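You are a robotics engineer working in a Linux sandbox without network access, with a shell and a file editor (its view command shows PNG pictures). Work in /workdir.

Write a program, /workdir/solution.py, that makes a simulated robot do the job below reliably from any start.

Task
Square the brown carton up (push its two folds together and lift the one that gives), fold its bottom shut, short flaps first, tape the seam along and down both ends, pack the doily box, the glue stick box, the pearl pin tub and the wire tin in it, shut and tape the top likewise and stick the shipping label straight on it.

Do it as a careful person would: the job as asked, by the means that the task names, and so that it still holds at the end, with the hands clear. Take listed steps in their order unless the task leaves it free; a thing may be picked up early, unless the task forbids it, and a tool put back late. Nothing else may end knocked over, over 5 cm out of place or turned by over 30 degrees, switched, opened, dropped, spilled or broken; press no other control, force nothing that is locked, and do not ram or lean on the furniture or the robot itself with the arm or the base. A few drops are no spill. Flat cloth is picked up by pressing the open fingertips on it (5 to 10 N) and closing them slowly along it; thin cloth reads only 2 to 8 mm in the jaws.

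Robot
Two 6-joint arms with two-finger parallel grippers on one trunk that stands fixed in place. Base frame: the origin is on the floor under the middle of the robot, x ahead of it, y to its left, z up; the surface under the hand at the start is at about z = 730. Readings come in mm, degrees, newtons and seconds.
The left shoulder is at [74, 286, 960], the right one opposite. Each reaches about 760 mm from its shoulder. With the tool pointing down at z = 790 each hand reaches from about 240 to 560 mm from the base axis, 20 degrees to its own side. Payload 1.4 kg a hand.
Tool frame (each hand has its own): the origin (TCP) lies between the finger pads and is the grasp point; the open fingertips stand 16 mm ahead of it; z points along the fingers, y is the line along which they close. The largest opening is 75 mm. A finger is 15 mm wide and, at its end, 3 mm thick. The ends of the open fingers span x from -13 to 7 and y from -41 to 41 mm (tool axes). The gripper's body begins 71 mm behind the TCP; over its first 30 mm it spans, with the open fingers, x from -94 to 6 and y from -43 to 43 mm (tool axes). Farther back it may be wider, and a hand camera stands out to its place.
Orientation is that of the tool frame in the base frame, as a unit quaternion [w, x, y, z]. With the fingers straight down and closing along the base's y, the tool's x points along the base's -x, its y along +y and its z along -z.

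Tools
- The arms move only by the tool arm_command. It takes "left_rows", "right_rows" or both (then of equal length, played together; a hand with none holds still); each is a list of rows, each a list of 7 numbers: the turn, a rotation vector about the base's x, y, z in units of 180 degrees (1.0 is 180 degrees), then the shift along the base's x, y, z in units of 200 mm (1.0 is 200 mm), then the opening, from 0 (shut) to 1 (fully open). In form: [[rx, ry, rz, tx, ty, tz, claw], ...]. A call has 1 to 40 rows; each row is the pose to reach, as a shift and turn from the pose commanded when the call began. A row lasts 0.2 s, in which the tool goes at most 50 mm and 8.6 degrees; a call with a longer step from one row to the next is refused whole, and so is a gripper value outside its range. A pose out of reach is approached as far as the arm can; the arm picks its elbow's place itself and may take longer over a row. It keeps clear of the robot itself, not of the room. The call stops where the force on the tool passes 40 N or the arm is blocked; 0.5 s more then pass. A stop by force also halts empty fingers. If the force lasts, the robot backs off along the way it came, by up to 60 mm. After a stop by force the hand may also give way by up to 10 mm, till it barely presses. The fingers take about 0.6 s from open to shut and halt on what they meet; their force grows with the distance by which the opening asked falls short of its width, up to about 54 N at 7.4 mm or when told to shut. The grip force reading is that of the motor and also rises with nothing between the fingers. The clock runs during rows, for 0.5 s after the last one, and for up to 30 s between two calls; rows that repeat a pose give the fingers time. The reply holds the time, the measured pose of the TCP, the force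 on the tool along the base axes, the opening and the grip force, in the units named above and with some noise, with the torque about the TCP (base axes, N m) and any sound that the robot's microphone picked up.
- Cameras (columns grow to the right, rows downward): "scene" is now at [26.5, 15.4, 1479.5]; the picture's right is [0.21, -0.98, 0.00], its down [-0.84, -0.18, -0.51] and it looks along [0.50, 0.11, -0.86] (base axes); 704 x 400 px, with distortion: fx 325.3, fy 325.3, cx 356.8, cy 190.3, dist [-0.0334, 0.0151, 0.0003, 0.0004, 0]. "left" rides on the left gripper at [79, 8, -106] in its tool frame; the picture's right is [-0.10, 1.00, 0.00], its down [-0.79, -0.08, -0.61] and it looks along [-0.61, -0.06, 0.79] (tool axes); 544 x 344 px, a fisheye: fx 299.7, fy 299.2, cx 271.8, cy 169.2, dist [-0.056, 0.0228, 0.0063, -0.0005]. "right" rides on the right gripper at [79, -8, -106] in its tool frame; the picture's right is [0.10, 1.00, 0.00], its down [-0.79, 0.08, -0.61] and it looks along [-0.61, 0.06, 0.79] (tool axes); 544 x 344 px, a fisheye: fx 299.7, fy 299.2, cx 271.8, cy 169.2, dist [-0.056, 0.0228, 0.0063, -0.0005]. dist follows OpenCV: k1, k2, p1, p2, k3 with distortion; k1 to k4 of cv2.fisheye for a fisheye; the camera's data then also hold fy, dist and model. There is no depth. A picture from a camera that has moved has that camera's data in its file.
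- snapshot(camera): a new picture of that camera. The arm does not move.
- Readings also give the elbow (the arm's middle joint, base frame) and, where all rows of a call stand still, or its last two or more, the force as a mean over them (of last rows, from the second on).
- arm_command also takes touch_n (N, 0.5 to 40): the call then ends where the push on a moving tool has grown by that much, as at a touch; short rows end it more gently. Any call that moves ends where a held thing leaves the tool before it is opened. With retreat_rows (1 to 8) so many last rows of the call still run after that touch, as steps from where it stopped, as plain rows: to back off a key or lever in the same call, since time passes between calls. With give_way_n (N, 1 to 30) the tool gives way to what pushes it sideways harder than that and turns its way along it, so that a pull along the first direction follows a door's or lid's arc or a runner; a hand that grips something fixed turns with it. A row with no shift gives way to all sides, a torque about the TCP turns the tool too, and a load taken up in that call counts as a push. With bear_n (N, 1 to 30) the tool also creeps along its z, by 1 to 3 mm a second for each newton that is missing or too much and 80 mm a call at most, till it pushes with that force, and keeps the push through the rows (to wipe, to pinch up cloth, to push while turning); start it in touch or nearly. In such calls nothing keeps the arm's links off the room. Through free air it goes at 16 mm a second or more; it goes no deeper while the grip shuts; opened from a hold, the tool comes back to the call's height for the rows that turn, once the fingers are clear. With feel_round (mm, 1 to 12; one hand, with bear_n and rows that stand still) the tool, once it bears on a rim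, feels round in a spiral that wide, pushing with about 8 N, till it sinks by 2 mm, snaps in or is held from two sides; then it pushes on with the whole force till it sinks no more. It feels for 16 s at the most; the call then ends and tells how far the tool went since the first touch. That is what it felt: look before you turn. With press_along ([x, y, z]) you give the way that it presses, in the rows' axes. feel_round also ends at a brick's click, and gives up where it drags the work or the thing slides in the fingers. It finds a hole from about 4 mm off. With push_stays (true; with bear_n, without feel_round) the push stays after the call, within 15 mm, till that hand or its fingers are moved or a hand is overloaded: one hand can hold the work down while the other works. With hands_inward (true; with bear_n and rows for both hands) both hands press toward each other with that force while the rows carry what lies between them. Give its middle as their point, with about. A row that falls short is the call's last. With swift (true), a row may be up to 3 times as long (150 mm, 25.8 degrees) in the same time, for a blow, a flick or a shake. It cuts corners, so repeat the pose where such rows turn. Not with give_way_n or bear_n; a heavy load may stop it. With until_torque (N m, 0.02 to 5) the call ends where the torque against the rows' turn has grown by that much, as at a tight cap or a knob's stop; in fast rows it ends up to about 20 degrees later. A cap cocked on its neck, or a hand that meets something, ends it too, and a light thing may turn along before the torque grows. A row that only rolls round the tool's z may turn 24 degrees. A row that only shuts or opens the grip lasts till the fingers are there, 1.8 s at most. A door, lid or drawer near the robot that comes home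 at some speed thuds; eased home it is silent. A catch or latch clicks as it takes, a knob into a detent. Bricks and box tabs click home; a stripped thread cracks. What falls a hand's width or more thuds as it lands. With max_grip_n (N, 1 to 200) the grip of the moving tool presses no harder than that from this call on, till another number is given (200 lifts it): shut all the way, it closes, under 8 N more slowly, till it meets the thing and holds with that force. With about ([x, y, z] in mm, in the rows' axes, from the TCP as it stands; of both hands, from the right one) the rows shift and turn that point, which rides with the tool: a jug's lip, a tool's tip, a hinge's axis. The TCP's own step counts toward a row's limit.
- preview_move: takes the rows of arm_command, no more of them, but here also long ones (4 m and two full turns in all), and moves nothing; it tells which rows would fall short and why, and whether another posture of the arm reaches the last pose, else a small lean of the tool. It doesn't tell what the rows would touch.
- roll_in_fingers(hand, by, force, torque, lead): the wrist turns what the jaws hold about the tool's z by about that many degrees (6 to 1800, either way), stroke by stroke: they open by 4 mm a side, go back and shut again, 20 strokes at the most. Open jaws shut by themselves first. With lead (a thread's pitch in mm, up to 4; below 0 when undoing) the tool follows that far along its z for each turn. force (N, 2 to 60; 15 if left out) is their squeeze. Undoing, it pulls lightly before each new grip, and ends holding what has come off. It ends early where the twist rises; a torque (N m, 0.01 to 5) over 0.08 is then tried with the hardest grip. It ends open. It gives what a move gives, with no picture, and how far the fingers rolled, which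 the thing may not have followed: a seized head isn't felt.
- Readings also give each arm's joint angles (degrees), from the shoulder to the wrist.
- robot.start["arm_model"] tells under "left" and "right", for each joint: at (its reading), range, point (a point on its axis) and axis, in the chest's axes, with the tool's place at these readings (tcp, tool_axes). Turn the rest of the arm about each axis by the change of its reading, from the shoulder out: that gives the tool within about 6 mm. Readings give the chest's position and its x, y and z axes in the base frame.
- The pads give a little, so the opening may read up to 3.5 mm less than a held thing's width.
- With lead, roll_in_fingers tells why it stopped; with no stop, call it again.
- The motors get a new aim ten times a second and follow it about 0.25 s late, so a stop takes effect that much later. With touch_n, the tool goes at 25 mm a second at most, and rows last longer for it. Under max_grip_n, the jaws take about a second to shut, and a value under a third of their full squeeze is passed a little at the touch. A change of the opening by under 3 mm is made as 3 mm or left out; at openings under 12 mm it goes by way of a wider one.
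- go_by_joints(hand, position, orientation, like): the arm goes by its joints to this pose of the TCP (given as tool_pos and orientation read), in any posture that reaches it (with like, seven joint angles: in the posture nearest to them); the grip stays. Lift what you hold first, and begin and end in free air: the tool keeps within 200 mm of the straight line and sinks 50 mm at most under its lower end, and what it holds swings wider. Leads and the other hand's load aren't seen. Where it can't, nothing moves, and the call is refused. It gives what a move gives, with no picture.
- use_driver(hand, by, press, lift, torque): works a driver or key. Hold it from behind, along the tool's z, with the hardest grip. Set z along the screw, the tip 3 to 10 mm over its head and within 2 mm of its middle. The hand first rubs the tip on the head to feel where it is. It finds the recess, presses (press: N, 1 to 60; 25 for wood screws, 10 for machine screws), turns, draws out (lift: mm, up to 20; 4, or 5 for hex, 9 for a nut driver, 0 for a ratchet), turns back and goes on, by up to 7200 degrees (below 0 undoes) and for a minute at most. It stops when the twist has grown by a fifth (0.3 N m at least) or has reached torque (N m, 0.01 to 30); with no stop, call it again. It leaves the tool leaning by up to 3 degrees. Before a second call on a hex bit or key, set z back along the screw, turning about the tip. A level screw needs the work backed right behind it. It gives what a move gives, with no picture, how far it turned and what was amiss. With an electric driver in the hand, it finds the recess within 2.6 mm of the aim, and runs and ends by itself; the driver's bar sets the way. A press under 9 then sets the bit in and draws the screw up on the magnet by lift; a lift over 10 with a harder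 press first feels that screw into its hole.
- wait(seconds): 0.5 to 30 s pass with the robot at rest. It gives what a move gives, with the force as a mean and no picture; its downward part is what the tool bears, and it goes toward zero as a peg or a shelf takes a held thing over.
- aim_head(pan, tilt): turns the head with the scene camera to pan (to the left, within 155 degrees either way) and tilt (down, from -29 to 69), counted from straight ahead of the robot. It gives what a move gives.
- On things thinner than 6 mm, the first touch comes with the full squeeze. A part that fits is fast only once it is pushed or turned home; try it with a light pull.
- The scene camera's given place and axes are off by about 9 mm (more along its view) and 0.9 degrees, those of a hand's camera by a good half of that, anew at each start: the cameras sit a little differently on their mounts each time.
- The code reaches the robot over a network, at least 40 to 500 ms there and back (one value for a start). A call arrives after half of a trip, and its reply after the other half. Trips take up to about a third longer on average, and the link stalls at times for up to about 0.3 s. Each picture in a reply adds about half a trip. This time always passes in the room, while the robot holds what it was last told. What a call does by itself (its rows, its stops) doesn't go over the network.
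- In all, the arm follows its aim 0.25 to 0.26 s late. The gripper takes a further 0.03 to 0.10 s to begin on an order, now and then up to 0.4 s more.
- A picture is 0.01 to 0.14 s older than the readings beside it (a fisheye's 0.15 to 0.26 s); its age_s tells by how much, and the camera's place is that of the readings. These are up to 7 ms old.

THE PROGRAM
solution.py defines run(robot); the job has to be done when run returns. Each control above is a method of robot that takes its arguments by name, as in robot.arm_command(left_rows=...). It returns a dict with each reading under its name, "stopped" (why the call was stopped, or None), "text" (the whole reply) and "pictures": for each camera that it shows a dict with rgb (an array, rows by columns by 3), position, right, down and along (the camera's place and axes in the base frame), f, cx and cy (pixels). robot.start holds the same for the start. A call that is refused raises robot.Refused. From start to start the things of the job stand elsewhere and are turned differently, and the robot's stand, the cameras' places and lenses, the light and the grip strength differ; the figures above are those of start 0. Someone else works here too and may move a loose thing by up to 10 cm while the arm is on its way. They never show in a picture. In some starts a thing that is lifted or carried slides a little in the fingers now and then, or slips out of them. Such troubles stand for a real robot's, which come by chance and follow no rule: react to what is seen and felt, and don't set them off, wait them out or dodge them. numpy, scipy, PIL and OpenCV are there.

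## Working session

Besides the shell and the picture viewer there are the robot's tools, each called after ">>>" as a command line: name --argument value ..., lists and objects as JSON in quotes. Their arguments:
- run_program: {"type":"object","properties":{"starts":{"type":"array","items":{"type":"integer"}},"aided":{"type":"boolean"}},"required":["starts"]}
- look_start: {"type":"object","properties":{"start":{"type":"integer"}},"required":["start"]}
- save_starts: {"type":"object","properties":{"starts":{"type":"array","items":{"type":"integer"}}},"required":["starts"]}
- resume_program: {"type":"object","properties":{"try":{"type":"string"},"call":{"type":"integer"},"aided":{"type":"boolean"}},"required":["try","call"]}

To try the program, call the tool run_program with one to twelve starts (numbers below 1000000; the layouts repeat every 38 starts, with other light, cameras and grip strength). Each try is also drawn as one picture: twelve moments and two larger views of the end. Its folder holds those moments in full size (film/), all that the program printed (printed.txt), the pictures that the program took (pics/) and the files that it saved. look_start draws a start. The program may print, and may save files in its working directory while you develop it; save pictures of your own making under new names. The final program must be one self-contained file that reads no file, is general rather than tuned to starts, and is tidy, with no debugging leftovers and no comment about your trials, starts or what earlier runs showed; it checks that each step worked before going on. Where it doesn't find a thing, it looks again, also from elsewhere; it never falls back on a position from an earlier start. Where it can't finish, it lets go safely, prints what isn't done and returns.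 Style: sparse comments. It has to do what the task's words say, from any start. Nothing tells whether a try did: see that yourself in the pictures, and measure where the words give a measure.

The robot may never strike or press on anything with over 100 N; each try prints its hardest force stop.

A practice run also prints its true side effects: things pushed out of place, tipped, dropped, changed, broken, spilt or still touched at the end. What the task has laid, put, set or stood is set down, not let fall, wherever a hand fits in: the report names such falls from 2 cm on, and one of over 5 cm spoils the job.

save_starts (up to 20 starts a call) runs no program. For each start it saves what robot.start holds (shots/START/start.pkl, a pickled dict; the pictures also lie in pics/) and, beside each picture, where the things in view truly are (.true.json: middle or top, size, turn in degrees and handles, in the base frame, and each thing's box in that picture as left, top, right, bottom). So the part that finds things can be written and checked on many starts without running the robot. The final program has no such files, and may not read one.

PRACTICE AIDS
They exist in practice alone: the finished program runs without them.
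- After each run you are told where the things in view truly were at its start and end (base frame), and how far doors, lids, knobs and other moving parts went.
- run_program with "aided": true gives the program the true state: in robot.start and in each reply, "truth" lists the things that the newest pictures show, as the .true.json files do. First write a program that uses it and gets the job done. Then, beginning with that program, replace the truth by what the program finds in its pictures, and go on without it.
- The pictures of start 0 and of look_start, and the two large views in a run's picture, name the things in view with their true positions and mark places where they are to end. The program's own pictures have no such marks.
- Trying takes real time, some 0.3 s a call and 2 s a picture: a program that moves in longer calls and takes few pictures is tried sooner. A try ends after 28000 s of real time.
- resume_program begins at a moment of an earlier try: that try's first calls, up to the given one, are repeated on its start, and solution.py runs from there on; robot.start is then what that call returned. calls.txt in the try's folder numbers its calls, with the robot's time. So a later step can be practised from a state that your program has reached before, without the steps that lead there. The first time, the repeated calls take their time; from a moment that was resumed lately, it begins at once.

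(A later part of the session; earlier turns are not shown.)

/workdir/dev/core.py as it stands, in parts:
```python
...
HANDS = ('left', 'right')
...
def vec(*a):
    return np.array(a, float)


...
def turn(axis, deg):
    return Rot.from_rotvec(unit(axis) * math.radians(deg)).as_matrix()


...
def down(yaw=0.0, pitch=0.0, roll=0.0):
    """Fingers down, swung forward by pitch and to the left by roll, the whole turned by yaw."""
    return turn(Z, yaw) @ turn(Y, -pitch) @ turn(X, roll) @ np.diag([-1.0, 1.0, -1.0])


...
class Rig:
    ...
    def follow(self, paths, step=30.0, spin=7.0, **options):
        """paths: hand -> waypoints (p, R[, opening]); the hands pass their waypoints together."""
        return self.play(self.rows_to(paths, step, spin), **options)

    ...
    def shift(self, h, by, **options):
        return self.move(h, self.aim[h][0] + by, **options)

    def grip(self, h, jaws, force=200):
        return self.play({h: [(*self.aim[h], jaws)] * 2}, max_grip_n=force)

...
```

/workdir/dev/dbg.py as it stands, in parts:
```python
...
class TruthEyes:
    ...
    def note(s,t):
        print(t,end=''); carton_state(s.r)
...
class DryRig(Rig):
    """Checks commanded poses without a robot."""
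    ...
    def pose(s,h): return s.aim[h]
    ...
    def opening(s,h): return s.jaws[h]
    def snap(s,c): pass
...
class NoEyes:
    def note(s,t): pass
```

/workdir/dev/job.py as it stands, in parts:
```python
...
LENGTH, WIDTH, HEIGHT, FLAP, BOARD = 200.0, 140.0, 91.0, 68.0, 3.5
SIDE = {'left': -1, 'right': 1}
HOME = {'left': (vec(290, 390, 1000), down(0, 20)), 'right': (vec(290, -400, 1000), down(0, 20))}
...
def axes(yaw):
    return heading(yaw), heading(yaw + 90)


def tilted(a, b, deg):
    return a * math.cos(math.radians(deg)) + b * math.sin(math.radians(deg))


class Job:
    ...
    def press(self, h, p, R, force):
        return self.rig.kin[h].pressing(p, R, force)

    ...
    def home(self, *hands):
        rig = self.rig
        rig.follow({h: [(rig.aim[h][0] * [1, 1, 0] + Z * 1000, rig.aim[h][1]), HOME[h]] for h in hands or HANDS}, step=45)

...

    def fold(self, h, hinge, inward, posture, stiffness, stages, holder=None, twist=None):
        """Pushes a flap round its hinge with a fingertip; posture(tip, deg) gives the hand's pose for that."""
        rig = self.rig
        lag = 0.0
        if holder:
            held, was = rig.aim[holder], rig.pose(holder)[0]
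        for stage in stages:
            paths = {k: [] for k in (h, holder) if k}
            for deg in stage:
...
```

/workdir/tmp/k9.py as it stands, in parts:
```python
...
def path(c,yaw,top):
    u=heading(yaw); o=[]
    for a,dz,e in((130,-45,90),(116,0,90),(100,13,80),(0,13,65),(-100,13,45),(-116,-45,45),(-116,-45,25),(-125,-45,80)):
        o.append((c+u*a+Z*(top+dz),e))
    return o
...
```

```bash
cd /workdir; python3 - <<'E'
s=open('dev/job.py').read()
s=s[:s.index("    def fold(")]+'''    def fold(self, h, hinge, inward, posture, strength, last, holder=None, twist=0.0):
        """Pushes a flap round its hinge with a fingertip; posture(tip, deg) gives the hand's pose for that."""
        rig = self.rig
        lag = 0.0
        if holder:
            held, was = rig.aim[holder], rig.pose(holder)[0]
        for stage in ((-5, 3, 10, 16, 22, 28), (35, 45), (*range(55, last, 12), last)):
            paths = {k: [] for k in (h, holder) if k}
            for deg in stage:
                r = np.interp(deg, (0, 42, 65, 120), (48, 54, 52, 48))
                force = np.interp(deg, (-5, 25, 60), (0, 6, 5)) * strength * tilted(inward, -Z, min(deg, 90))
                p, R, jaws = posture(hinge + r * tilted(Z, inward, deg) - 2 * tilted(inward, -Z, deg), deg)
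                paths[h].append((*self.press(h, p + inward * lag * np.interp(deg, (45, 90), (1, 0.3)), R, force), jaws))
                if holder:
                    turned = turn(Z, np.interp(deg, (3, 22), (0, twist))) @ held[1]
                    paths[holder].append(self.press(holder, held[0], turned, -force * [1, 1, 0]))
            rig.follow(paths, step=12)
            slip = p - rig.pose(h)[0] + (rig.pose(holder)[0] - was if holder else 0)
            lag += np.dot(slip, inward)
            rig.snap('scene'); self.eyes.note((deg, slip, round(lag), rig.force('left'), rig.force('right')))

    def tuck_short_flaps(self, c, yaw, skew):
        """Folds each short flap in and creases it against its wall, so that it stays down."""
        rig = self.rig
        u, v = axes(yaw)
        hinge = {h: c + Z * SHORT_HINGE + u * SIDE[h] * (LENGTH + BOARD) / 2 - v * 10 for h in HANDS}
        R = {h: down(yaw + 90, 25, SIDE[h] * 6) for h in HANDS}

        def posture(h, jaws=70):
            return lambda tip, deg: (tip - R[h][:, 2] * 16 + u * SIDE[h] * (jaws / 2 + 3), R[h], jaws)

        def inside(h, inward, up, jaws):
            return hinge[h] - u * SIDE[h] * (inward - jaws / 2) + Z * up - R[h][:, 2] * 16, R[h], jaws

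        self.arrive({'left': inside('left', -28, 46, 70),
                     'right': (hinge['right'] + 45 * tilted(Z, u, 6) - v * 6, down(yaw + skew, 25, 6), 70)})
        rig.grip('right', 0)
        for h, holder in (('left', 'right'), ('right', 'left')):
            if h == 'right':
                rig.grip(h, 40)
                rig.shift(h, Z * 55)
                self.arrive({h: inside(h, -28, 46, 70)})
            self.fold(h, hinge[h], -u * SIDE[h], posture(h), 1.0, 110, holder, 90 - skew if h == 'left' else 0)
            rig.follow({h: [inside(h, 36, -32, 50), inside(h, 26, -38, 34), inside(h, 16, -38, 18)]}, step=6, max_grip_n=15)
            rig.snap('scene'); self.eyes.note(('pinched', rig.opening(h)))
        rig.follow({h: [inside(h, *k) for k in ((26, -38, 36), (38, -28, 56), (48, -8, 70), (48, 25, 70), (48, 95, 70))]
                    for h in HANDS}, step=14)

    def arrive(self, goals, above=55):
        self.rig.follow({h: [(p + Z * above, R, jaws), (p, R, jaws)] for h, (p, R, jaws) in goals.items()})

    def shut_long_flaps(self, c, yaw):
        """Folds both long flaps down; the left hand stays on them, across the seam."""
        rig = self.rig
        u, v = axes(yaw)
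        near = c + Z * LONG_HINGE - v * (WIDTH + BOARD) / 2 - u * 62
        far = c + Z * LONG_HINGE + v * (WIDTH + BOARD) / 2 + u * 50

        def rake(tip, deg):
            R = down(yaw + 90, 25)
            return tip - R[:, 2] * 16 - R[:, 0] * 7 * np.interp(deg, (45, 90), (1, 0.5)), R, 30

        def span(tip, deg):
            R = down(yaw, 35)
            return tip - R[:, 2] * 16 + v * 25, R, 50

        self.arrive({'left': (near + Z * 42, down(yaw, 35), 70), 'right': rake(far + Z * 46 + v * 35, 0)})
        rig.grip('left', 0)
        self.fold('right', far, -v, rake, 1.5, 97, 'left')
        rig.grip('left', 50)
        self.fold('left', near, v, span, 1.5, 97)
        rig.shift('right', Z * 80)
'''
s=s.replace("SIDE = {","SHORT_HINGE, LONG_HINGE = 160.0, 164.0\nSIDE = {")
open('dev/job.py','w').write(s)
E
cat > tmp/d1.py <<'E'
import sys; sys.path.insert(0,'/workdir/dev')
from dbg import *
from job import *
g=DryRig(verbose=2); j=Job(g,NoEyes())
c=vec(392,-53,730)
j.tuck_short_flaps(c,-57,80); j.home()
j.shut_long_flaps(c,-57)
E
python3 tmp/d1.py
```

```text
   arrive:162 < tuck_short_flaps:147 {'l': 17, 'r': 26} gap 148 plate 95
   tuck_short_flaps:149 < <module>:6 {'r': 46} gap 148 plate 148
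   fold:129 < tuck_short_flaps:155 {'l': 28, 'r': 43} gap 98 plate 96
   fold:129 < tuck_short_flaps:155 {'l': 31, 'r': 43} gap 107 plate 110
   fold:129 < tuck_short_flaps:155 {'l': 32, 'r': 43} gap 97 plate 84
   tuck_short_flaps:156 < <module>:6 {'l': 37} gap 84 plate 62
   tuck_short_flaps:152 < <module>:6 {'r': 44} gap 86 plate 158
   tuck_short_flaps:153 < <module>:6 {'r': 31} gap 82 plate 169
   arrive:162 < tuck_short_flaps:154 {'r': 24} gap 102 plate 190
   fold:129 < tuck_short_flaps:155 {'r': 37, 'l': 36} gap 77 plate 62
   fold:129 < tuck_short_flaps:155 {'r': 36, 'l': 36} gap 87 plate 64
   fold:129 < tuck_short_flaps:155 {'r': 40, 'l': 37} gap 88 plate 62
   tuck_short_flaps:156 < <module>:6 {'r': 54} gap 81 plate 149
   tuck_short_flaps:158 < <module>:6 {'l': 14, 'r': 30} gap 72 plate 62
   home:32 < <module>:6 {'l': 14, 'r': 25} gap 72 plate 129
   arrive:162 < shut_long_flaps:179 {'l': 25, 'r': -99} gap -99 plate 90
   shut_long_flaps:180 < <module>:7 {'l': 61} gap 44 plate 109
   fold:129 < shut_long_flaps:181 {'r': 27, 'l': 61} gap 46 plate 109
   fold:129 < shut_long_flaps:181 {'r': 22, 'l': 61} gap 45 plate 111
   fold:129 < shut_long_flaps:181 {'r': 30, 'l': 61} gap 32 plate 109
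   shut_long_flaps:182 < <module>:7 {'l': 61} gap 32 plate 98
   fold:129 < shut_long_flaps:183 {'l': 56} gap 32 plate 102
   fold:129 < shut_long_flaps:183 {'l': 56} gap 32 plate 116
   fold:129 < shut_long_flaps:183 {'l': 58} gap 34 plate 89
   shut_long_flaps:184 < <module>:7 {'r': 30} gap 43 plate 155
```

```bash
cd /workdir; ls; ls dev tmp runs | head -150; wc -l dev/*.py; cat solution.py
```

```text
dev
pics
runs
shots
solution.py
start0
tmp
dev:
__pycache__
core.py
dbg.py
job.py
montage.py
overlay.py
t_kin.py
t_views.py

runs:
003_start2
004_start2
005_start2
006_start2
007_start2
008_start2
009_start2
010_start2
011_start2
012_start2
013_start2
014_start2
015_start2
016_start2
017_start2
018_start2
019_start2
020_start2
021_start0
021_start2
021_start33
021_start8
022_start116
022_start2
022_start40
022_start78
023_start78
024_start2
025_start2
026_start2
027_start2
028_start2
029_start2
030_start2
031_start2
032_start2
033_start2
034_start2
035_start2
036_start2
037_start2
038_start2
039_start2
040_start2
041_start2
042_start2

tmp:
a.png
d1.py
fitarm.py
g1.py
k1.py
k10.py
k11.py
k2.py
k3.py
k4.py
k5.py
k6.py
k7.py
k8.py
k9.py
m0.png
m1.png
m2.png
p1.py
poster.png
tab.png
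  294 dev/core.py
  156 dev/dbg.py
  184 dev/job.py
   23 dev/montage.py
   24 dev/overlay.py
   15 dev/t_kin.py
    6 dev/t_views.py
  702 total
import sys; sys.path.insert(0,'/workdir/dev')
from dbg import *
from job import *
def run(robot):
    robot,g,ex=begin(robot,'040/shorts'); robot.quiet=2; robot.strict=True
    e=TruthEyes(g); j=Job(g,e); j.mark=lambda n:mark(g,n)
    try:
        g.move('left',jaws=60); g.shift('left',Z*60); j.home()
        for h in HANDS:
            c,yaw,skew=e.standing(); u,v=axes(yaw); e.note('')
            s=SIDE[h]; R=down(yaw+90,25,s*4)
            P=c+Z*160+u*s*101.75-v*10
            def at(a,z,jaws): return P-u*s*(a-jaws/2)+Z*z-R[:,2]*16,R,jaws
            g.follow({h:[at(48,90,70),at(48,30,70)]})
            g.follow({h:[at(48,0,70),at(42,-20,60),at(34,-38,45)]},step=8); g.snap('scene'); e.note(('down',g.force(h)))
            g.follow({h:[at(22,-38,30)]},step=5,max_grip_n=10);g.snap('scene'); e.note(('30',g.opening(h),g.state[h+'_finger_force']))
            for f in ((10,18) if h=='left' else (10,18,30)):
                g.follow({h:[at(4,-38,0)]*3},max_grip_n=f); g.wait(1); g.snap('scene'); e.note((f,g.opening(h),g.force(h)))
            g.follow({h:[at(22,-38,30),at(36,-30,50),at(48,-10,66),at(48,25,66)]},step=5); g.shift(h,Z*70)
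            j.home(h); g.snap('scene'); e.note('rest')
        mark(g,'creased')
    except Halt: g.snap('scene')
```

```bash
cd /workdir; cat dev/core.py
```

```text
import math
import re
import numpy as np
import cv2
from scipy.spatial.transform import Rotation as Rot

TABLE = 730.0
X, Y, Z = np.eye(3)
HANDS = ('left', 'right')
STIFFNESS = np.array([300.0, 380, 300, 18, 14.5, 11])  # N m per radian


def vec(*a):
    return np.array(a, float)


def unit(v):
    return np.asarray(v, float) / np.linalg.norm(v)


def turn(axis, deg):
    return Rot.from_rotvec(unit(axis) * math.radians(deg)).as_matrix()


def rotvec(R):
    return Rot.from_matrix(R).as_rotvec()


def angle(R):
    return math.degrees(np.linalg.norm(rotvec(R)))


def heading(deg):
    return vec(math.cos(math.radians(deg)), math.sin(math.radians(deg)), 0)


def bearing(v):
    return math.degrees(math.atan2(v[1], v[0]))


def wrap(deg, period=360.0):
    return (deg + period / 2) % period - period / 2


def frame(z, y):
    """Tool axes with the fingers along z, closing as nearly as possible along y."""
    z = unit(z)
    y = unit(y - z * np.dot(y, z))
    return np.column_stack([np.cross(y, z), y, z])


def down(yaw=0.0, pitch=0.0, roll=0.0):
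    """Fingers down, swung forward by pitch and to the left by roll, the whole turned by yaw."""
    return turn(Z, yaw) @ turn(Y, -pitch) @ turn(X, roll) @ np.diag([-1.0, 1.0, -1.0])


class Kinematics:
    """Closed-form joint angles of one arm, with the lengths taken from the robot's arm model."""

    def __init__(self, model, chest):
        pt = np.array(model['point']) + chest
        ax = np.array(model['axis'])
        tool = np.array(model['tool_axes'])
        self.sign = np.sign(ax[0][2])
        self.base = vec(pt[0][0], pt[0][1], pt[1][2])
        self.lead = np.linalg.norm((pt[1] - self.base)[:2])
        self.upper = np.linalg.norm(pt[3] - pt[1])
        self.fore = np.linalg.norm(pt[4] - pt[3])
        wrist = pt[6] + ax[6] * np.dot(pt[5] - pt[6], ax[6])
        self.link = np.linalg.norm(wrist - pt[4])
        self.wrist = tool @ (wrist - np.array(model['tcp']) - chest)
        used = [0, 1, 3, 4, 5, 6]
        self.range = np.array(model['range'])[used]
        self.zero = np.zeros(6)
        self.zero = np.array(model['at'])[used] - self.solve(np.array(model['tcp']) + chest, tool.T)[0]

    def solve(self, p, R):
        """Joint angles and the places of shoulder, elbow, wrist pitch and wrist yaw; None if out of reach."""
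        w = p + R @ self.wrist
        e = unit((w - self.base) * [1, 1, 0])
        n = np.cross(Z, e)
        z = R[:, 2]
        d = unit(z - n * np.dot(z, n))
        j4 = w - self.link * d
        s = self.base + self.lead * e
        r, h = np.dot(j4 - s, e), j4[2] - s[2]
        span = math.hypot(r, h)
        if not abs(self.upper - self.fore) + 1 < span < self.upper + self.fore:
            return None, None
        up = math.atan2(h, r) + math.acos((self.upper ** 2 + span ** 2 - self.fore ** 2) / (2 * self.upper * span))
        elbow = s + self.upper * (math.cos(up) * e + math.sin(up) * Z)
        fore = math.atan2(j4[2] - elbow[2], np.dot(j4 - elbow, e))
        dip = math.atan2(d[2], np.dot(d, e))
        a5 = np.cross(d, n)
        q = np.degrees([self.sign * math.atan2(e[1], e[0]), -up, up - fore, fore - dip,
                        -self.sign * math.asin(np.dot(z, n)),
                        -self.sign * math.atan2(np.dot(a5, R[:, 1]), np.dot(a5, R[:, 0]))])
        return wrap(q + self.zero), np.array([s, elbow, j4, w])

    def forward(self, q):
        """Tool pose at these joint angles, with each joint's axis and a point on it."""
        q = q - self.zero
        e = heading(self.sign * q[0])
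        n = np.cross(Z, e)
        s = self.base + self.lead * e
        elbow = s + self.upper * turn(n, q[1]) @ e
        j4 = elbow + self.fore * turn(n, q[1] + q[2]) @ e
        d = turn(n, q[1] + q[2] + q[3]) @ e
        w = j4 + self.link * d
        a5 = np.cross(d, n)
        z = turn(a5, -self.sign * q[4]) @ d
        x = turn(z, self.sign * q[5]) @ a5
        R = np.column_stack([x, np.cross(z, x), z])
        axes = np.array([self.sign * Z, n, n, n, -self.sign * a5, self.sign * z])
        return w - R @ self.wrist, R, axes, np.array([self.base, s, elbow, j4, w, w])

    def levers(self, q, at):
        """Motion of a point on the tool for each joint's turn (mm per radian)."""
        _, _, axes, points = self.forward(q)
        return np.cross(axes, at - points)

    def pressing(self, p, R, force, at=None):
        """The pose to command so that the soft joints push with this force while the tool is at (p, R)."""
        q = self.solve(p, R)[0]
        if q is None:
            return p, R
        torque = self.levers(q, p if at is None else at) @ force / 1000
        return self.forward(q + np.degrees(torque / STIFFNESS))[:2]

    def margin(self, p, R):
        """Degrees left to the nearest joint stop (negative: not reachable)."""
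        q = self.solve(p, R)[0]
        if q is None:
            return -99.0
        return float(np.minimum(q - self.range[:, 0], self.range[:, 1] - q).min())


class Camera:
    """A picture with its lens and its pose (columns of R: right, down, along)."""

    def __init__(self, pic):
        self.rgb = np.asarray(pic['rgb'])
        self.p = np.array(pic['position'], float)
        self.R = Rot.from_matrix(np.column_stack([pic['right'], pic['down'], pic['along']])).as_matrix()
        self.K = np.array([[pic['f'], 0, pic['cx']], [0, pic.get('fy', pic['f']), pic['cy']], [0, 0, 1.0]])
        self.dist = np.array(pic.get('dist', np.zeros(5)), float)
        self.fisheye = pic.get('model') == 'fisheye'

    def project(self, pts):
        pts = np.asarray(pts, float)
        c = (pts.reshape(-1, 3) - self.p) @ self.R
        k = self.dist
        if self.fisheye:
            r = np.hypot(c[:, 0], c[:, 1]) + 1e-9
            t = np.minimum(np.arctan2(r, c[:, 2]), 1.5)
            xy = c[:, :2] * (t * np.polyval([k[3], k[2], k[1], k[0], 1], t * t) / r)[:, None]
        else:
            x, y = (c[:, :2] / np.maximum(c[:, 2:], 1.0)).T
            s = x * x + y * y
            g = 1 + k[0] * s + k[1] * s * s + k[4] * s ** 3
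            xy = np.column_stack([x * g + 2 * k[2] * x * y + k[3] * (s + 2 * x * x),
                                  y * g + k[2] * (s + 2 * y * y) + 2 * k[3] * x * y])
        return (xy * self.K.diagonal()[:2] + self.K[:2, 2]).reshape(pts.shape[:-1] + (2,))

    def rays(self, px):
        px = np.asarray(px, float)
        if self.fisheye:
            xy = (px.reshape(-1, 2) - self.K[:2, 2]) / self.K.diagonal()[:2]
            r = np.linalg.norm(xy, axis=1) + 1e-9
            t = r.copy()
            for _ in range(12):
                t = r / np.polyval([*self.dist[3::-1], 1], t * t)
            d = np.column_stack([xy * (np.sin(t) / r)[:, None], np.cos(t)])
        else:
            xy = cv2.undistortPoints(px.reshape(-1, 1, 2), self.K, self.dist).reshape(-1, 2)
            d = np.column_stack([xy, np.ones(len(xy))])
            d /= np.linalg.norm(d, axis=1)[:, None]
        return (d @ self.R.T).reshape(px.shape[:-1] + (3,))

    def on_plane(self, px, z):
        d = self.rays(px)
        return self.p + d * ((z - self.p[2]) / d[..., 2])[..., None]


def blend(a, b, t):
    return a[0] + (b[0] - a[0]) * t, Rot.from_rotvec(rotvec(b[1] @ a[1].T) * t).as_matrix() @ a[1]


def nearest(path, pose):
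    """The pose on a path that is closest to the given one."""
    poses = [blend(a, b, t) for a, b in zip(path, path[1:]) for t in np.linspace(0, 1, 21)]
    return min(poses, key=lambda q: np.sum((q[0] - pose[0]) ** 2) + angle(q[1] @ pose[1].T) ** 2)


class Rig:
    """Both arms, driven by absolute poses (p, R) with the opening in mm."""

    def __init__(self, robot):
        self.robot = robot
        self.state = robot.start
        chest = np.array(robot.start['chest position'])
        self.kin = {h: Kinematics(robot.start['arm_model'][h], chest) for h in HANDS}
        self.aim = {h: self.pose(h) for h in HANDS}
        self.jaws = {h: 75.0 if self.opening(h) > 70 else self.opening(h) for h in HANDS}

    def pose(self, h):
        w, x, y, z = self.state[h + '_orientation']
        return np.array(self.state[h + '_tool_pos']), Rot.from_quat([x, y, z, w]).as_matrix()

    def opening(self, h):
        return self.state[h + '_opening']

    def force(self, h):
        return np.array(self.state.get(h + '_mean force', self.state[h + '_ft_force']))

    def snap(self, camera):
        return Camera(self.robot.snapshot(camera=camera)['pictures'][camera])

    def wait(self, seconds):
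        self.state = self.robot.wait(seconds=seconds)

    def play(self, tracks, carrying=False, **options):
        """tracks: hand -> one (p, R, opening) a row. Returns why it ended early, or None."""
        count = len(next(iter(tracks.values())))
        first = stops = 0
        while first < count:
            rows = {}
            for h, track in tracks.items():
                p0, R0 = self.aim[h]
                rows[h + '_rows'] = [[*map(float, rotvec(R @ R0.T) / math.pi), *map(float, (p - p0) / 200),
                                      float(np.clip(jaws / 75, 0, 1))] for p, R, jaws in track[first:first + 40]]
            self.state = self.robot.arm_command(**rows, **options)
            why = self.state['stopped']
            row = re.search(r'row (\d+)', why or '')
            played = min(int(row[1]), 40) if row else 40
            for h, track in tracks.items():
                done = [(*self.aim[h], self.jaws[h])] + track[first:first + played]
                self.aim[h], self.jaws[h] = done[-1][:2], done[-1][2]
                if any(key.startswith(h + ' hand out of reach') for key in self.state):
                    self.aim[h] = self.pose(h)
                    why = why or 'out of reach'
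                elif why and 'now the measured one' in why and (h + ' hand' in why or len(tracks) == 1):
                    self.aim[h] = self.pose(h)
                elif why:
                    self.aim[h] = nearest(done[-4:], self.pose(h))
            if why and 'held thing left' in why and not carrying and stops < 6:
                rest = {h: track[min(first + played, count) - 1:] for h, track in tracks.items()}
                lead = self.rows_to({h: track[:1] for h, track in rest.items()}, 20.0, 6.0)
                tracks = {h: lead[h] + rest[h][1:] for h in rest}
                first, count, stops = 0, len(next(iter(tracks.values()))), stops + 1
            elif why:
                return why
            else:
                first += 40
        return None

    def rows_to(self, paths, step, spin):
        tracks = {h: [] for h in paths}
        last = {h: (*self.aim[h], self.jaws[h]) for h in paths}
        for points in zip(*paths.values()):
            goal = {h: (np.array(w[0], float), w[1], w[2] if len(w) > 2 else last[h][2]) for h, w in zip(paths, points)}
            n = max(max(np.linalg.norm(goal[h][0] - last[h][0]) / step, angle(goal[h][1] @ last[h][1].T) / spin)
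                    for h in paths)
            n = max(1, math.ceil(n - 1e-6))
            for h in paths:
                tracks[h] += [(*blend(last[h], goal[h], k / n), last[h][2] + (goal[h][2] - last[h][2]) * k / n)
                              for k in range(1, n + 1)]
            last = goal
        return tracks

    def follow(self, paths, step=30.0, spin=7.0, **options):
        """paths: hand -> waypoints (p, R[, opening]); the hands pass their waypoints together."""
        return self.play(self.rows_to(paths, step, spin), **options)

    def move(self, h, p=None, R=None, jaws=None, **options):
        goal = (self.aim[h][0] if p is None else p, self.aim[h][1] if R is None else R,
                self.jaws[h] if jaws is None else jaws)
        return self.follow({h: [goal]}, **options)

    def shift(self, h, by, **options):
        return self.move(h, self.aim[h][0] + by, **options)

    def grip(self, h, jaws, force=200):
        return self.play({h: [(*self.aim[h], jaws)] * 2}, max_grip_n=force)

    def swing(self, h, p, R):
        """Goes by the joints through free air."""
        x, y, z, w = Rot.from_matrix(R).as_quat()
        q = self.kin[h].solve(p, R)[0]
        like = {} if q is None else {'like': [float(v) for v in np.insert(q, 2, 0)]}
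        self.state = self.robot.go_by_joints(hand=h, position=[float(v) for v in p],
                                             orientation=[float(v) for v in (w, x, y, z)], **like)
        self.aim[h] = self.pose(h) if self.state['stopped'] else (np.array(p, float), R)
        return self.state['stopped']
```

```bash
cd /workdir; cat dev/job.py; cat dev/dbg.py; cat tmp/d1.py
```

```text
from core import *

LENGTH, WIDTH, HEIGHT, FLAP, BOARD = 200.0, 140.0, 91.0, 68.0, 3.5
SHORT_HINGE, LONG_HINGE = 160.0, 164.0
SIDE = {'left': -1, 'right': 1}
HOME = {'left': (vec(290, 390, 1000), down(0, 20)), 'right': (vec(290, -400, 1000), down(0, 20))}
BENCH, BENCH_YAW = vec(400, -50, TABLE), -58.0


def axes(yaw):
    return heading(yaw), heading(yaw + 90)


def tilted(a, b, deg):
    return a * math.cos(math.radians(deg)) + b * math.sin(math.radians(deg))


class Job:
    def __init__(self, rig, eyes):
        self.rig, self.eyes = rig, eyes

    def press(self, h, p, R, force):
        return self.rig.kin[h].pressing(p, R, force)

    def touch_down(self, h, depth=45):
        """Lowers a hand until it touches; returns the TCP's place there."""
        self.rig.shift(h, -Z * depth, step=4, touch_n=6)
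        return self.rig.pose(h)[0]

    def home(self, *hands):
        rig = self.rig
        rig.follow({h: [(rig.aim[h][0] * [1, 1, 0] + Z * 1000, rig.aim[h][1]), HOME[h]] for h in hands or HANDS}, step=45)

    def slide_flat(self, c, yaw, goal, goal_yaw):
        rig = self.rig
        R = {h: down((yaw + goal_yaw) / 4 + 45, 0, SIDE[h] * 20) for h in HANDS}
        along = {'left': -45, 'right': 185}
        u, v = axes(yaw)
        across = {h: float(np.clip((300 - (c + u * along[h])[0]) / v[0], 10, 90)) for h in HANDS}

        def spot(h, t):
            u, v = axes(yaw + (goal_yaw - yaw) * t)
            return c + (goal - c) * t + u * along[h] + v * across[h]

        rig.follow({h: [(spot(h, 0) + Z * z, R[h], 0) for z in (150, 48)] for h in HANDS}, step=40)
        z = {h: self.touch_down(h)[2] - TABLE for h in HANDS}
        paths = {h: [] for h in HANDS}
        for t in [0, 0, *np.linspace(0, 1, 14), 1]:
            for h in HANDS:
                way = spot(h, 1) - spot(h, 0)
                drag = 2.5 * min(1, t * 4) * way / max(15, np.linalg.norm(way))
                paths[h].append(self.press(h, spot(h, t) + Z * z[h], R[h], drag - Z * 5))
        rig.follow(paths)
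        rig.follow({h: [(rig.pose(h)[0] + Z * dz, R[h]) for dz in (0, 30)] for h in HANDS})

    def square_up(self, c, yaw, gauge=10):
        rig = self.rig
        u = heading(yaw)
        R = {'left': down(yaw + 90, 0, -35), 'right': down(yaw + 90, 0, 30)}
        jaws = {'left': 0, 'right': gauge}
        fold = {'left': c - u * (LENGTH / 2 + 11), 'right': c + u * (LENGTH / 2 + WIDTH + 11)}
        rig.follow({h: [(fold[h] + u * SIDE[h] * 24 + Z * z, R[h], jaws[h]) for z in (60, 38)] for h in HANDS})
        z = {h: self.touch_down(h)[2] - TABLE for h in HANDS}
        rig.follow({h: [self.press(h, fold[h] + u * SIDE[h] * gap + Z * z[h], R[h], -u * SIDE[h] * push - Z * 2.5)
                        for gap, push in ((24, 0), (16, 2), (0, 4), (0, 7), (0, 9))] for h in HANDS}, step=6)
        a, b = (rig.pose(h)[0] for h in HANDS)
        print('contact',z,a,b,np.dot(b-a,u))
        hinge = b - WIDTH * tilted(u, Z, 2)

        def arc(plan):
            push = [f * tilted(u, Z, 0.6 * (t - 2)) for t, f in plan]
            rig.follow({'left': [self.press('left', a, R['left'], u * np.dot(f, u) - Z * 2.5) for f in push],
                        'right': [self.press('right', hinge + WIDTH * tilted(u, Z, t), R['right'], -f)
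                                  for (t, _), f in zip(plan, push)]})

        arc([(2, 13), (3, 16), (5, 17), (8, 17), (12, 17), (16, 16), (20, 15), (25, 14), (30, 12), (35, 11), (40, 10)])
        span = np.dot(rig.pose('right')[0] - rig.pose('left')[0] - (b - a), u)
        print('span',span,rig.force('left'),rig.force('right'))
        arc([(t, np.interp(t, (40, 60, 90), (10, 7, 5))) for t in range(45, 91, 5)])
        hinge += u * np.dot(rig.pose('left')[0] - a, u)
        a = rig.pose('left')[0]
        rig.follow({'left': [(a - u * back + Z * up, R['left']) for back, up in ((12, 8), (50, 70), (170, 190))]})
        rig.follow({'right': [self.press('right', hinge + WIDTH * tilted(u, Z, t), R['right'], -Z * 3) for t in range(94, 135, 4)]})
        rig.wait(1)
        rig.follow({'right': [(hinge + WIDTH * tilted(u, Z, t) + 4 * tilted(u, Z, t - 90), R['right']) for t in range(130, 79, -5)]})
        rig.shift('right', Z * 60 + u * 30)

    def stand_up(self, c, yaw, goal, goal_yaw):
        """Lifts the lying tube by its near upper flap and stands it on its far end."""
        rig = self.rig
        half = HEIGHT / 2 + FLAP
        start = c + heading(yaw + 90) * half
        end = goal - heading(goal_yaw + 90) * (WIDTH / 2 + BOARD)

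        def hold(tilt, slack=0, lift=0, back=0):
            u, v = axes(np.interp(tilt, (30, 85), (yaw, goal_yaw)))
            edge = start + (end - start) * np.interp(tilt, (28, 65), (0, 1)) + Z * lift
            T = turn(u, -tilt)
            p = edge + T @ (-v * (half + HEIGHT / 2 + 42) + Z * (WIDTH + 1.5 * BOARD) - u * 15)
            z = -T @ tilted(-v, Z, slack)
            R = frame(tilted(z, u, 24), np.cross(u, z))
            return p - R[:, 2] * back, R

        p, R = hold(0, 30, 0, 75)
        rig.follow({'left': [(p + Z * 60, R, 75), (p, R), hold(0, 30)]})
        rig.follow({'left': [(*hold(30 * k, 30 - 30 * k), 75 - 75 * k) for k in np.linspace(0, 1, 9)]}, max_grip_n=30)
        rig.grip('left', 0, 30)
        rig.follow({'left': [hold(t, 0, np.interp(t, (30, 35, 60, 90), (15, 25, 40, 50))) for t in range(30, 91, 5)]}, step=20, spin=5)
        print(self.touch_down('left', 70) - hold(90)[0])
        rig.grip('left', 50)
        rig.shift('left', Z * 55 - heading(goal_yaw) * 30)

    def fold(self, h, hinge, inward, posture, strength, last, holder=None, twist=0.0):
        """Pushes a flap round its hinge with a fingertip; posture(tip, deg) gives the hand's pose for that."""
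        rig = self.rig
        lag = 0.0
        if holder:
            held, was = rig.aim[holder], rig.pose(holder)[0]
        for stage in ((-5, 3, 10, 16, 22, 28), (35, 45), (*range(55, last, 12), last)):
            paths = {k: [] for k in (h, holder) if k}
            for deg in stage:
                r = np.interp(deg, (0, 42, 65, 120), (48, 54, 52, 48))
                force = np.interp(deg, (-5, 25, 60), (0, 6, 5)) * strength * tilted(inward, -Z, min(deg, 90))
                p, R, jaws = posture(hinge + r * tilted(Z, inward, deg) - 2 * tilted(inward, -Z, deg), deg)
                paths[h].append((*self.press(h, p + inward * lag * np.interp(deg, (45, 90), (1, 0.3)), R, force), jaws))
                if holder:
                    turned = turn(Z, np.interp(deg, (3, 22), (0, twist))) @ held[1]
                    paths[holder].append(self.press(holder, held[0], turned, -force * [1, 1, 0]))
            rig.follow(paths, step=12)
            slip = p - rig.pose(h)[0] + (rig.pose(holder)[0] - was if holder else 0)
            lag += np.dot(slip, inward)
            rig.snap('scene'); self.eyes.note((deg, slip, round(lag), rig.force('left'), rig.force('right')))

    def tuck_short_flaps(self, c, yaw, skew):
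        """Folds each short flap in and creases it against its wall, so that it stays down."""
        rig = self.rig
        u, v = axes(yaw)
        hinge = {h: c + Z * SHORT_HINGE + u * SIDE[h] * (LENGTH + BOARD) / 2 - v * 10 for h in HANDS}
        R = {h: down(yaw + 90, 25, SIDE[h] * 6) for h in HANDS}

        def posture(h, jaws=70):
            return lambda tip, deg: (tip - R[h][:, 2] * 16 + u * SIDE[h] * (jaws / 2 + 3), R[h], jaws)

        def inside(h, inward, up, jaws):
            return hinge[h] - u * SIDE[h] * (inward - jaws / 2) + Z * up - R[h][:, 2] * 16, R[h], jaws

        self.arrive({'left': inside('left', -28, 46, 70),
                     'right': (hinge['right'] + 45 * tilted(Z, u, 6) - v * 6, down(yaw + skew, 25, 6), 70)})
        rig.grip('right', 0)
        for h, holder in (('left', 'right'), ('right', 'left')):
            if h == 'right':
                rig.grip(h, 40)
                rig.shift(h, Z * 55)
                self.arrive({h: inside(h, -28, 46, 70)})
            self.fold(h, hinge[h], -u * SIDE[h], posture(h), 1.0, 110, holder, 90 - skew if h == 'left' else 0)
            rig.follow({h: [inside(h, 36, -32, 50), inside(h, 26, -38, 34), inside(h, 16, -38, 18)]}, step=6, max_grip_n=15)
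            rig.snap('scene'); self.eyes.note(('pinched', rig.opening(h)))
        rig.follow({h: [inside(h, *k) for k in ((26, -38, 36), (38, -28, 56), (48, -8, 70), (48, 25, 70), (48, 95, 70))]
                    for h in HANDS}, step=14)

    def arrive(self, goals, above=55):
        self.rig.follow({h: [(p + Z * above, R, jaws), (p, R, jaws)] for h, (p, R, jaws) in goals.items()})

    def shut_long_flaps(self, c, yaw):
        """Folds both long flaps down; the left hand stays on them, across the seam."""
        rig = self.rig
        u, v = axes(yaw)
        near = c + Z * LONG_HINGE - v * (WIDTH + BOARD) / 2 - u * 62
        far = c + Z * LONG_HINGE + v * (WIDTH + BOARD) / 2 + u * 50

        def rake(tip, deg):
            R = down(yaw + 90, 25)
            return tip - R[:, 2] * 16 - R[:, 0] * 7 * np.interp(deg, (45, 90), (1, 0.5)), R, 30

        def span(tip, deg):
            R = down(yaw, 35)
            return tip - R[:, 2] * 16 + v * 25, R, 50

        self.arrive({'left': (near + Z * 42, down(yaw, 35), 70), 'right': rake(far + Z * 46 + v * 35, 0)})
        rig.grip('left', 0)
        self.fold('right', far, -v, rake, 1.5, 97, 'left')
        rig.grip('left', 50)
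        self.fold('left', near, v, span, 1.5, 97)
        rig.shift('right', Z * 80)
from core import *
import pickle, os, json
np.set_printoptions(precision=1, suppress=True, linewidth=200)
class Halt(Exception): pass
class Spy:
    """Wraps the robot: logs each call, keeps truth."""
    def __init__(s, robot):
        s.r=robot; s.start=robot.start; s.Refused=robot.Refused; s.quiet=False; s.strict=False; s.n=0; s.truth={}; s.log=[]
        s._t(robot.start)
    def _t(s,r):
        for t in r.get('truth',[]) or []: s.truth[t['name']]=t
    def __getattr__(s,name):
        f=getattr(s.r,name)
        def g(**k):
            r=f(**k); s.n+=1; s._t(r)
            s.log.append((s.n,name,k,{a:b for a,b in r.items() if a not in('pictures','text')}))
            if name not in('snapshot','preview_move') and (not s.quiet or any('out of reach' in a for a in r) or (r['stopped'] and not (s.quiet==2 and 'as much as was asked' in r['stopped']))):
                hs=[h for h in HANDS if h+'_rows' in k or k.get('hand')==h]
                o={a:b for a,b in k.items() if not a.endswith('_rows') and a not in ('like','position','orientation','hand')}
                line=f'  #{s.n} {name[:4]} {o if o else ""} '
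                for h in hs:
                    line+=f"{h[0].upper()} {np.array(r[h+'_tool_pos'])} F{np.array(r[h+'_ft_force'])} o{r[h+'_opening']} g{r[h+'_finger_force']} "
                known=('left_','right_','chest','head','time','text','truth','pictures','stopped')
                ex={a:b for a,b in r.items() if not a.startswith(known) and 'joints allow' not in a}
                print(line, (r['stopped'] or '').replace('; the commanded pose now lies on the row\'s line, as far along as the tool got',' [line]').replace('the force on the tool changed by as much as was asked','touch'), ex or '')
            if getattr(s,'strict',0) is True and name=='arm_command' and (any('out of reach' in a for a in r) or (r['stopped'] and 'as much as was asked' not in r['stopped'] and 'held thing' not in r['stopped'])): raise Halt()
            return r
        return g
    def show(s,*keys):
        for n,t in s.truth.items():
            if any(k in n for k in keys):
                print('   T',n.replace('brown carton','bc'),t.get('centre',t.get('top')),{a:t[a] for a in ('yaw','tilt','now','size') if a in t})
    def dump(s,name='log.pkl'):
        pickle.dump(s.log,open(name,'wb'))
def load_cam(path):
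    d=json.load(open(path+'.json')); d['rgb']=cv2.imread(path+'.png')[...,::-1]
    return Camera(d)
def camera_pose(h, at, target, up):
    """tool pose such that the hand camera stands at `at`, looking at target, picture-up (toward the fingertips' side) near `up`"""
    s=1 if h=='left' else -1
    Rc=Rot.from_matrix(np.column_stack([[-0.10*s,1,0],[-0.79,-0.08*s,-0.61],[-0.61,-0.06*s,0.79]])).as_matrix()
    a=unit(np.array(target,float)-at); d=-unit(up-a*np.dot(a,up))
    R=np.column_stack([np.cross(d,a),d,a])@Rc.T
    return at-R@vec(79,8*s,-106),R
def rectify(cam,z,x0,x1,y0,y1,s=2.0,grid=50):
    xs=np.arange(x1,x0,-1/s); ys=np.arange(y1,y0,-1/s)
    P=np.stack([*np.meshgrid(xs,ys,indexing='ij'),np.full((len(xs),len(ys)),z)],-1)
    px=cam.project(P).astype(np.float32)
    im=cv2.remap(np.ascontiguousarray(cam.rgb[...,::-1]),px[...,0],px[...,1],cv2.INTER_CUBIC)
    if grid:
        ov=im.copy()
        for x in np.arange(math.ceil(x0/grid)*grid,x1,grid):
            r=int((x1-x)*s); cv2.line(ov,(0,r),(im.shape[1],r),(255,255,255),1); cv2.putText(im,str(int(x)),(0,r-2),0,0.4,(0,0,255),1); cv2.putText(ov,str(int(x)),(0,r-2),0,0.4,(0,0,255),1)
        for y in np.arange(math.ceil(y0/grid)*grid,y1,grid):
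            c=int((y1-y)*s); cv2.line(ov,(c,0),(c,im.shape[0]),(255,255,255),1); cv2.putText(im,str(int(y)),(c+1,10),0,0.4,(0,0,255),1); cv2.putText(ov,str(int(y)),(c+1,10),0,0.4,(0,0,255),1)
        im=cv2.addWeighted(im,0.6,ov,0.4,0)
    return im
def tile(ims,c):
    H=max(i.shape[0] for i in ims); W=max(i.shape[1] for i in ims); rows=(len(ims)+c-1)//c
    m=np.zeros((rows*H,c*W,3),np.uint8)
    for k,i in enumerate(ims): m[k//c*H:k//c*H+i.shape[0],k%c*W:k%c*W+i.shape[1]]=i
    return m

def carton_state(robot):
    T=robot.truth; o=[]
    c=T.get('brown carton')
    if c: o.append(f"c{[round(x) for x in c['centre']]} y{c['yaw']:.0f} t{c['tilt']}")
    for n,t in sorted(T.items()):
        if 'now' in t and abs(t['now'])>1.5 and 'back wall' not in n and 'right wall' not in n: o.append(''.join(w[0] for w in n.split()[2:])+f"={t['now']:.0f}")
    print('   T',' '.join(o))

def begin(robot, ck=None):
    """ck: 'run/name' of a checkpoint saved by mark()"""
    import glob
    robot=Spy(robot); g=Rig(robot); extra={}
    if ck:
        run,name=ck.split('/')
        d=pickle.load(open(glob.glob(f'/workdir/runs/{run}_*')[0]+f'/ck_{name}.pkl','rb'))
        g.aim,g.jaws,robot.n,extra=d['aim'],d['jaws'],d['n'],d['extra']
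        robot.truth={**d['truth'],**robot.truth}
    return robot,g,extra
def mark(g,name,**extra):
    pickle.dump(dict(aim=g.aim,jaws=g.jaws,n=g.robot.n,extra=extra,truth=g.robot.truth),open(f'ck_{name}.pkl','wb'))
    print('CK',name,'call',g.robot.n)

def offline_kin(s=2):
    st=pickle.load(open(f'/workdir/shots/{s}/start.pkl','rb'))
    return {h:Kinematics(st['arm_model'][h],np.array(st['chest position'])) for h in HANDS}

def hand_points(jaws=75):
    g=jaws/2; P=[]
    for s in(-1,1):
        for x,z,t in((7,16,3),(-8,16,3),(-29,-5,10),(-50,-27,16),(-72,-36,19),(-94,-45,23),(-94,-60,23),(7,-60,23),(7,-48,23),(7,-16,13)):
            P+=[(x,s*g,z),(x,s*(g+t),z)]
        P+=[(x,s*43,z) for x in(-94,-44,6) for z in(-60,-82)]
        P+=[(95,s*20,-119),(79,s*20,-103),(79,s*20,-135),(40,0,-117)]
    P+=[(-44+30*math.cos(a),30*math.sin(a),z) for a in np.arange(0,6.2,.785) for z in(-120,-165,-210)]
    return np.array(P,float)
def plate_clear(p,R,jaws=75):
    P=p+hand_points(jaws)@R.T
    return np.maximum(P[:,0]-160,P[:,2]-862).min()
def check(K,h,poses,jaws=75):
    return (round(min(K[h].margin(*w[:2]) for w in poses)),round(min(plate_clear(*w[:2],jaws) for w in poses)))

class TruthEyes:
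    def __init__(s,g): s.g=g; s.r=g.robot
    def flat(s):
        s.g.snap('scene')
        if 'brown carton' not in s.r.truth: s.r.aim_head(pan=0,tilt=60); s.g.snap('scene')
        t=s.r.truth['brown carton']; return vec(*t['centre'][:2],730),t['yaw']
    def note(s,t):
        print(t,end=''); carton_state(s.r)
    def standing(s,snap=True):
        if snap: s.g.snap('scene')
        T=s.r.truth; t=T['brown carton']; skew=T['brown carton left wall']['now']
        c=vec(*t['centre'][:2],730)+heading(t['yaw']+skew)*71.75
        return c,t['yaw'],skew

def arm_spheres(kin,p,R,jaws):
    q,P=kin.solve(p,R)
    if q is None: return None
    _,_,ax,_=kin.forward(q); s,el,j4,w=P; d=unit(w-j4); n=ax[1]; a5=np.cross(d,n)
    L=lambda a,b,k: [a+(b-a)*t for t in np.linspace(0,1,k)]
    o=[(c,33.3) for c in L(w+a5*68+d*5.6,w+d*5.6,3)]+[(c,36) for c in L(j4,el,6)]+[(j4+n*s*12+a5*3.6,43.3) for s in(-1,1)]
    o+=[(c,24) for c in L(w,p+R@vec(-44,0,-100),4)]+[(p+R@vec(a,s*40,-69),5) for a in np.linspace(-87,-3,4) for s in(-1,0,1)]
    o+=[(c,6) for s in(-1,1) for c in L(p+R@vec(0,s*(jaws/2+2),8),p+R@vec(-15,s*(jaws/2+12),-45),3)+[p+R@vec(-50,s*(jaws/2+12),-40),p+R@vec(-84,s*(jaws/2+12),-50)]]
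    o+=[(p+R@vec(79,0,-119),16),(p+R@vec(40,0,-117),10),(p+R@vec(-88,0,-100),10)]
    return np.array([a for a,b in o]),np.array([b for a,b in o])
def arm_gap(K,left,right):
    A=arm_spheres(K['left'],*left);B=arm_spheres(K['right'],*right)
    if A is None or B is None: return -99
    return (np.linalg.norm(A[0][:,None]-B[0],axis=2)-A[1][:,None]-B[1]).min()
class DryRig(Rig):
    """Checks commanded poses without a robot."""
    def __init__(s,start=2,verbose=True):
        from job import HOME
        s.kin=offline_kin(start); s.aim=dict(HOME); s.jaws={h:75. for h in HANDS}; s.verbose=verbose; s.worst=[99,999,999]; s.state={}; s.robot=None
    def pose(s,h): return s.aim[h]
    def force(s,h): return Z*0
    def opening(s,h): return s.jaws[h]
    def snap(s,c): pass
    def wait(s,t): pass
    def swing(s,h,p,R): return s.play({h:[(p,R,s.jaws[h])]})
    def play(s,tracks,**o):
        m={h:99 for h in tracks}; gap=999; pl=999
        for i in range(len(next(iter(tracks.values())))):
            for h,t in tracks.items():
                s.aim[h],s.jaws[h]=t[i][:2],t[i][2]; m[h]=min(m[h],s.kin[h].margin(*t[i][:2])); pl=min(pl,plate_clear(*t[i]))
            gap=min(gap,arm_gap(s.kin,*[(*s.aim[h],s.jaws[h]) for h in HANDS]))
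        s.worst=[min(s.worst[0],*m.values()),min(s.worst[1],gap),min(s.worst[2],pl)]
        if s.verbose and (s.verbose>1 or min(m.values())<8 or gap<15 or pl<15):
            import inspect
            f=[x for x in inspect.stack() if x.filename.endswith(('job.py','solution.py')) or 'tmp/' in x.filename]
            print('  ',' < '.join(f'{x.function}:{x.lineno}' for x in f[:2]),{h[0]:round(v) for h,v in m.items()},'gap',round(gap),'plate',round(pl))
class NoEyes:
    def note(s,t): pass
import sys; sys.path.insert(0,'/workdir/dev')
from dbg import *
from job import *
g=DryRig(verbose=2); j=Job(g,NoEyes())
c=vec(392,-53,730)
j.tuck_short_flaps(c,-57,80); j.home()
j.shut_long_flaps(c,-57)
```

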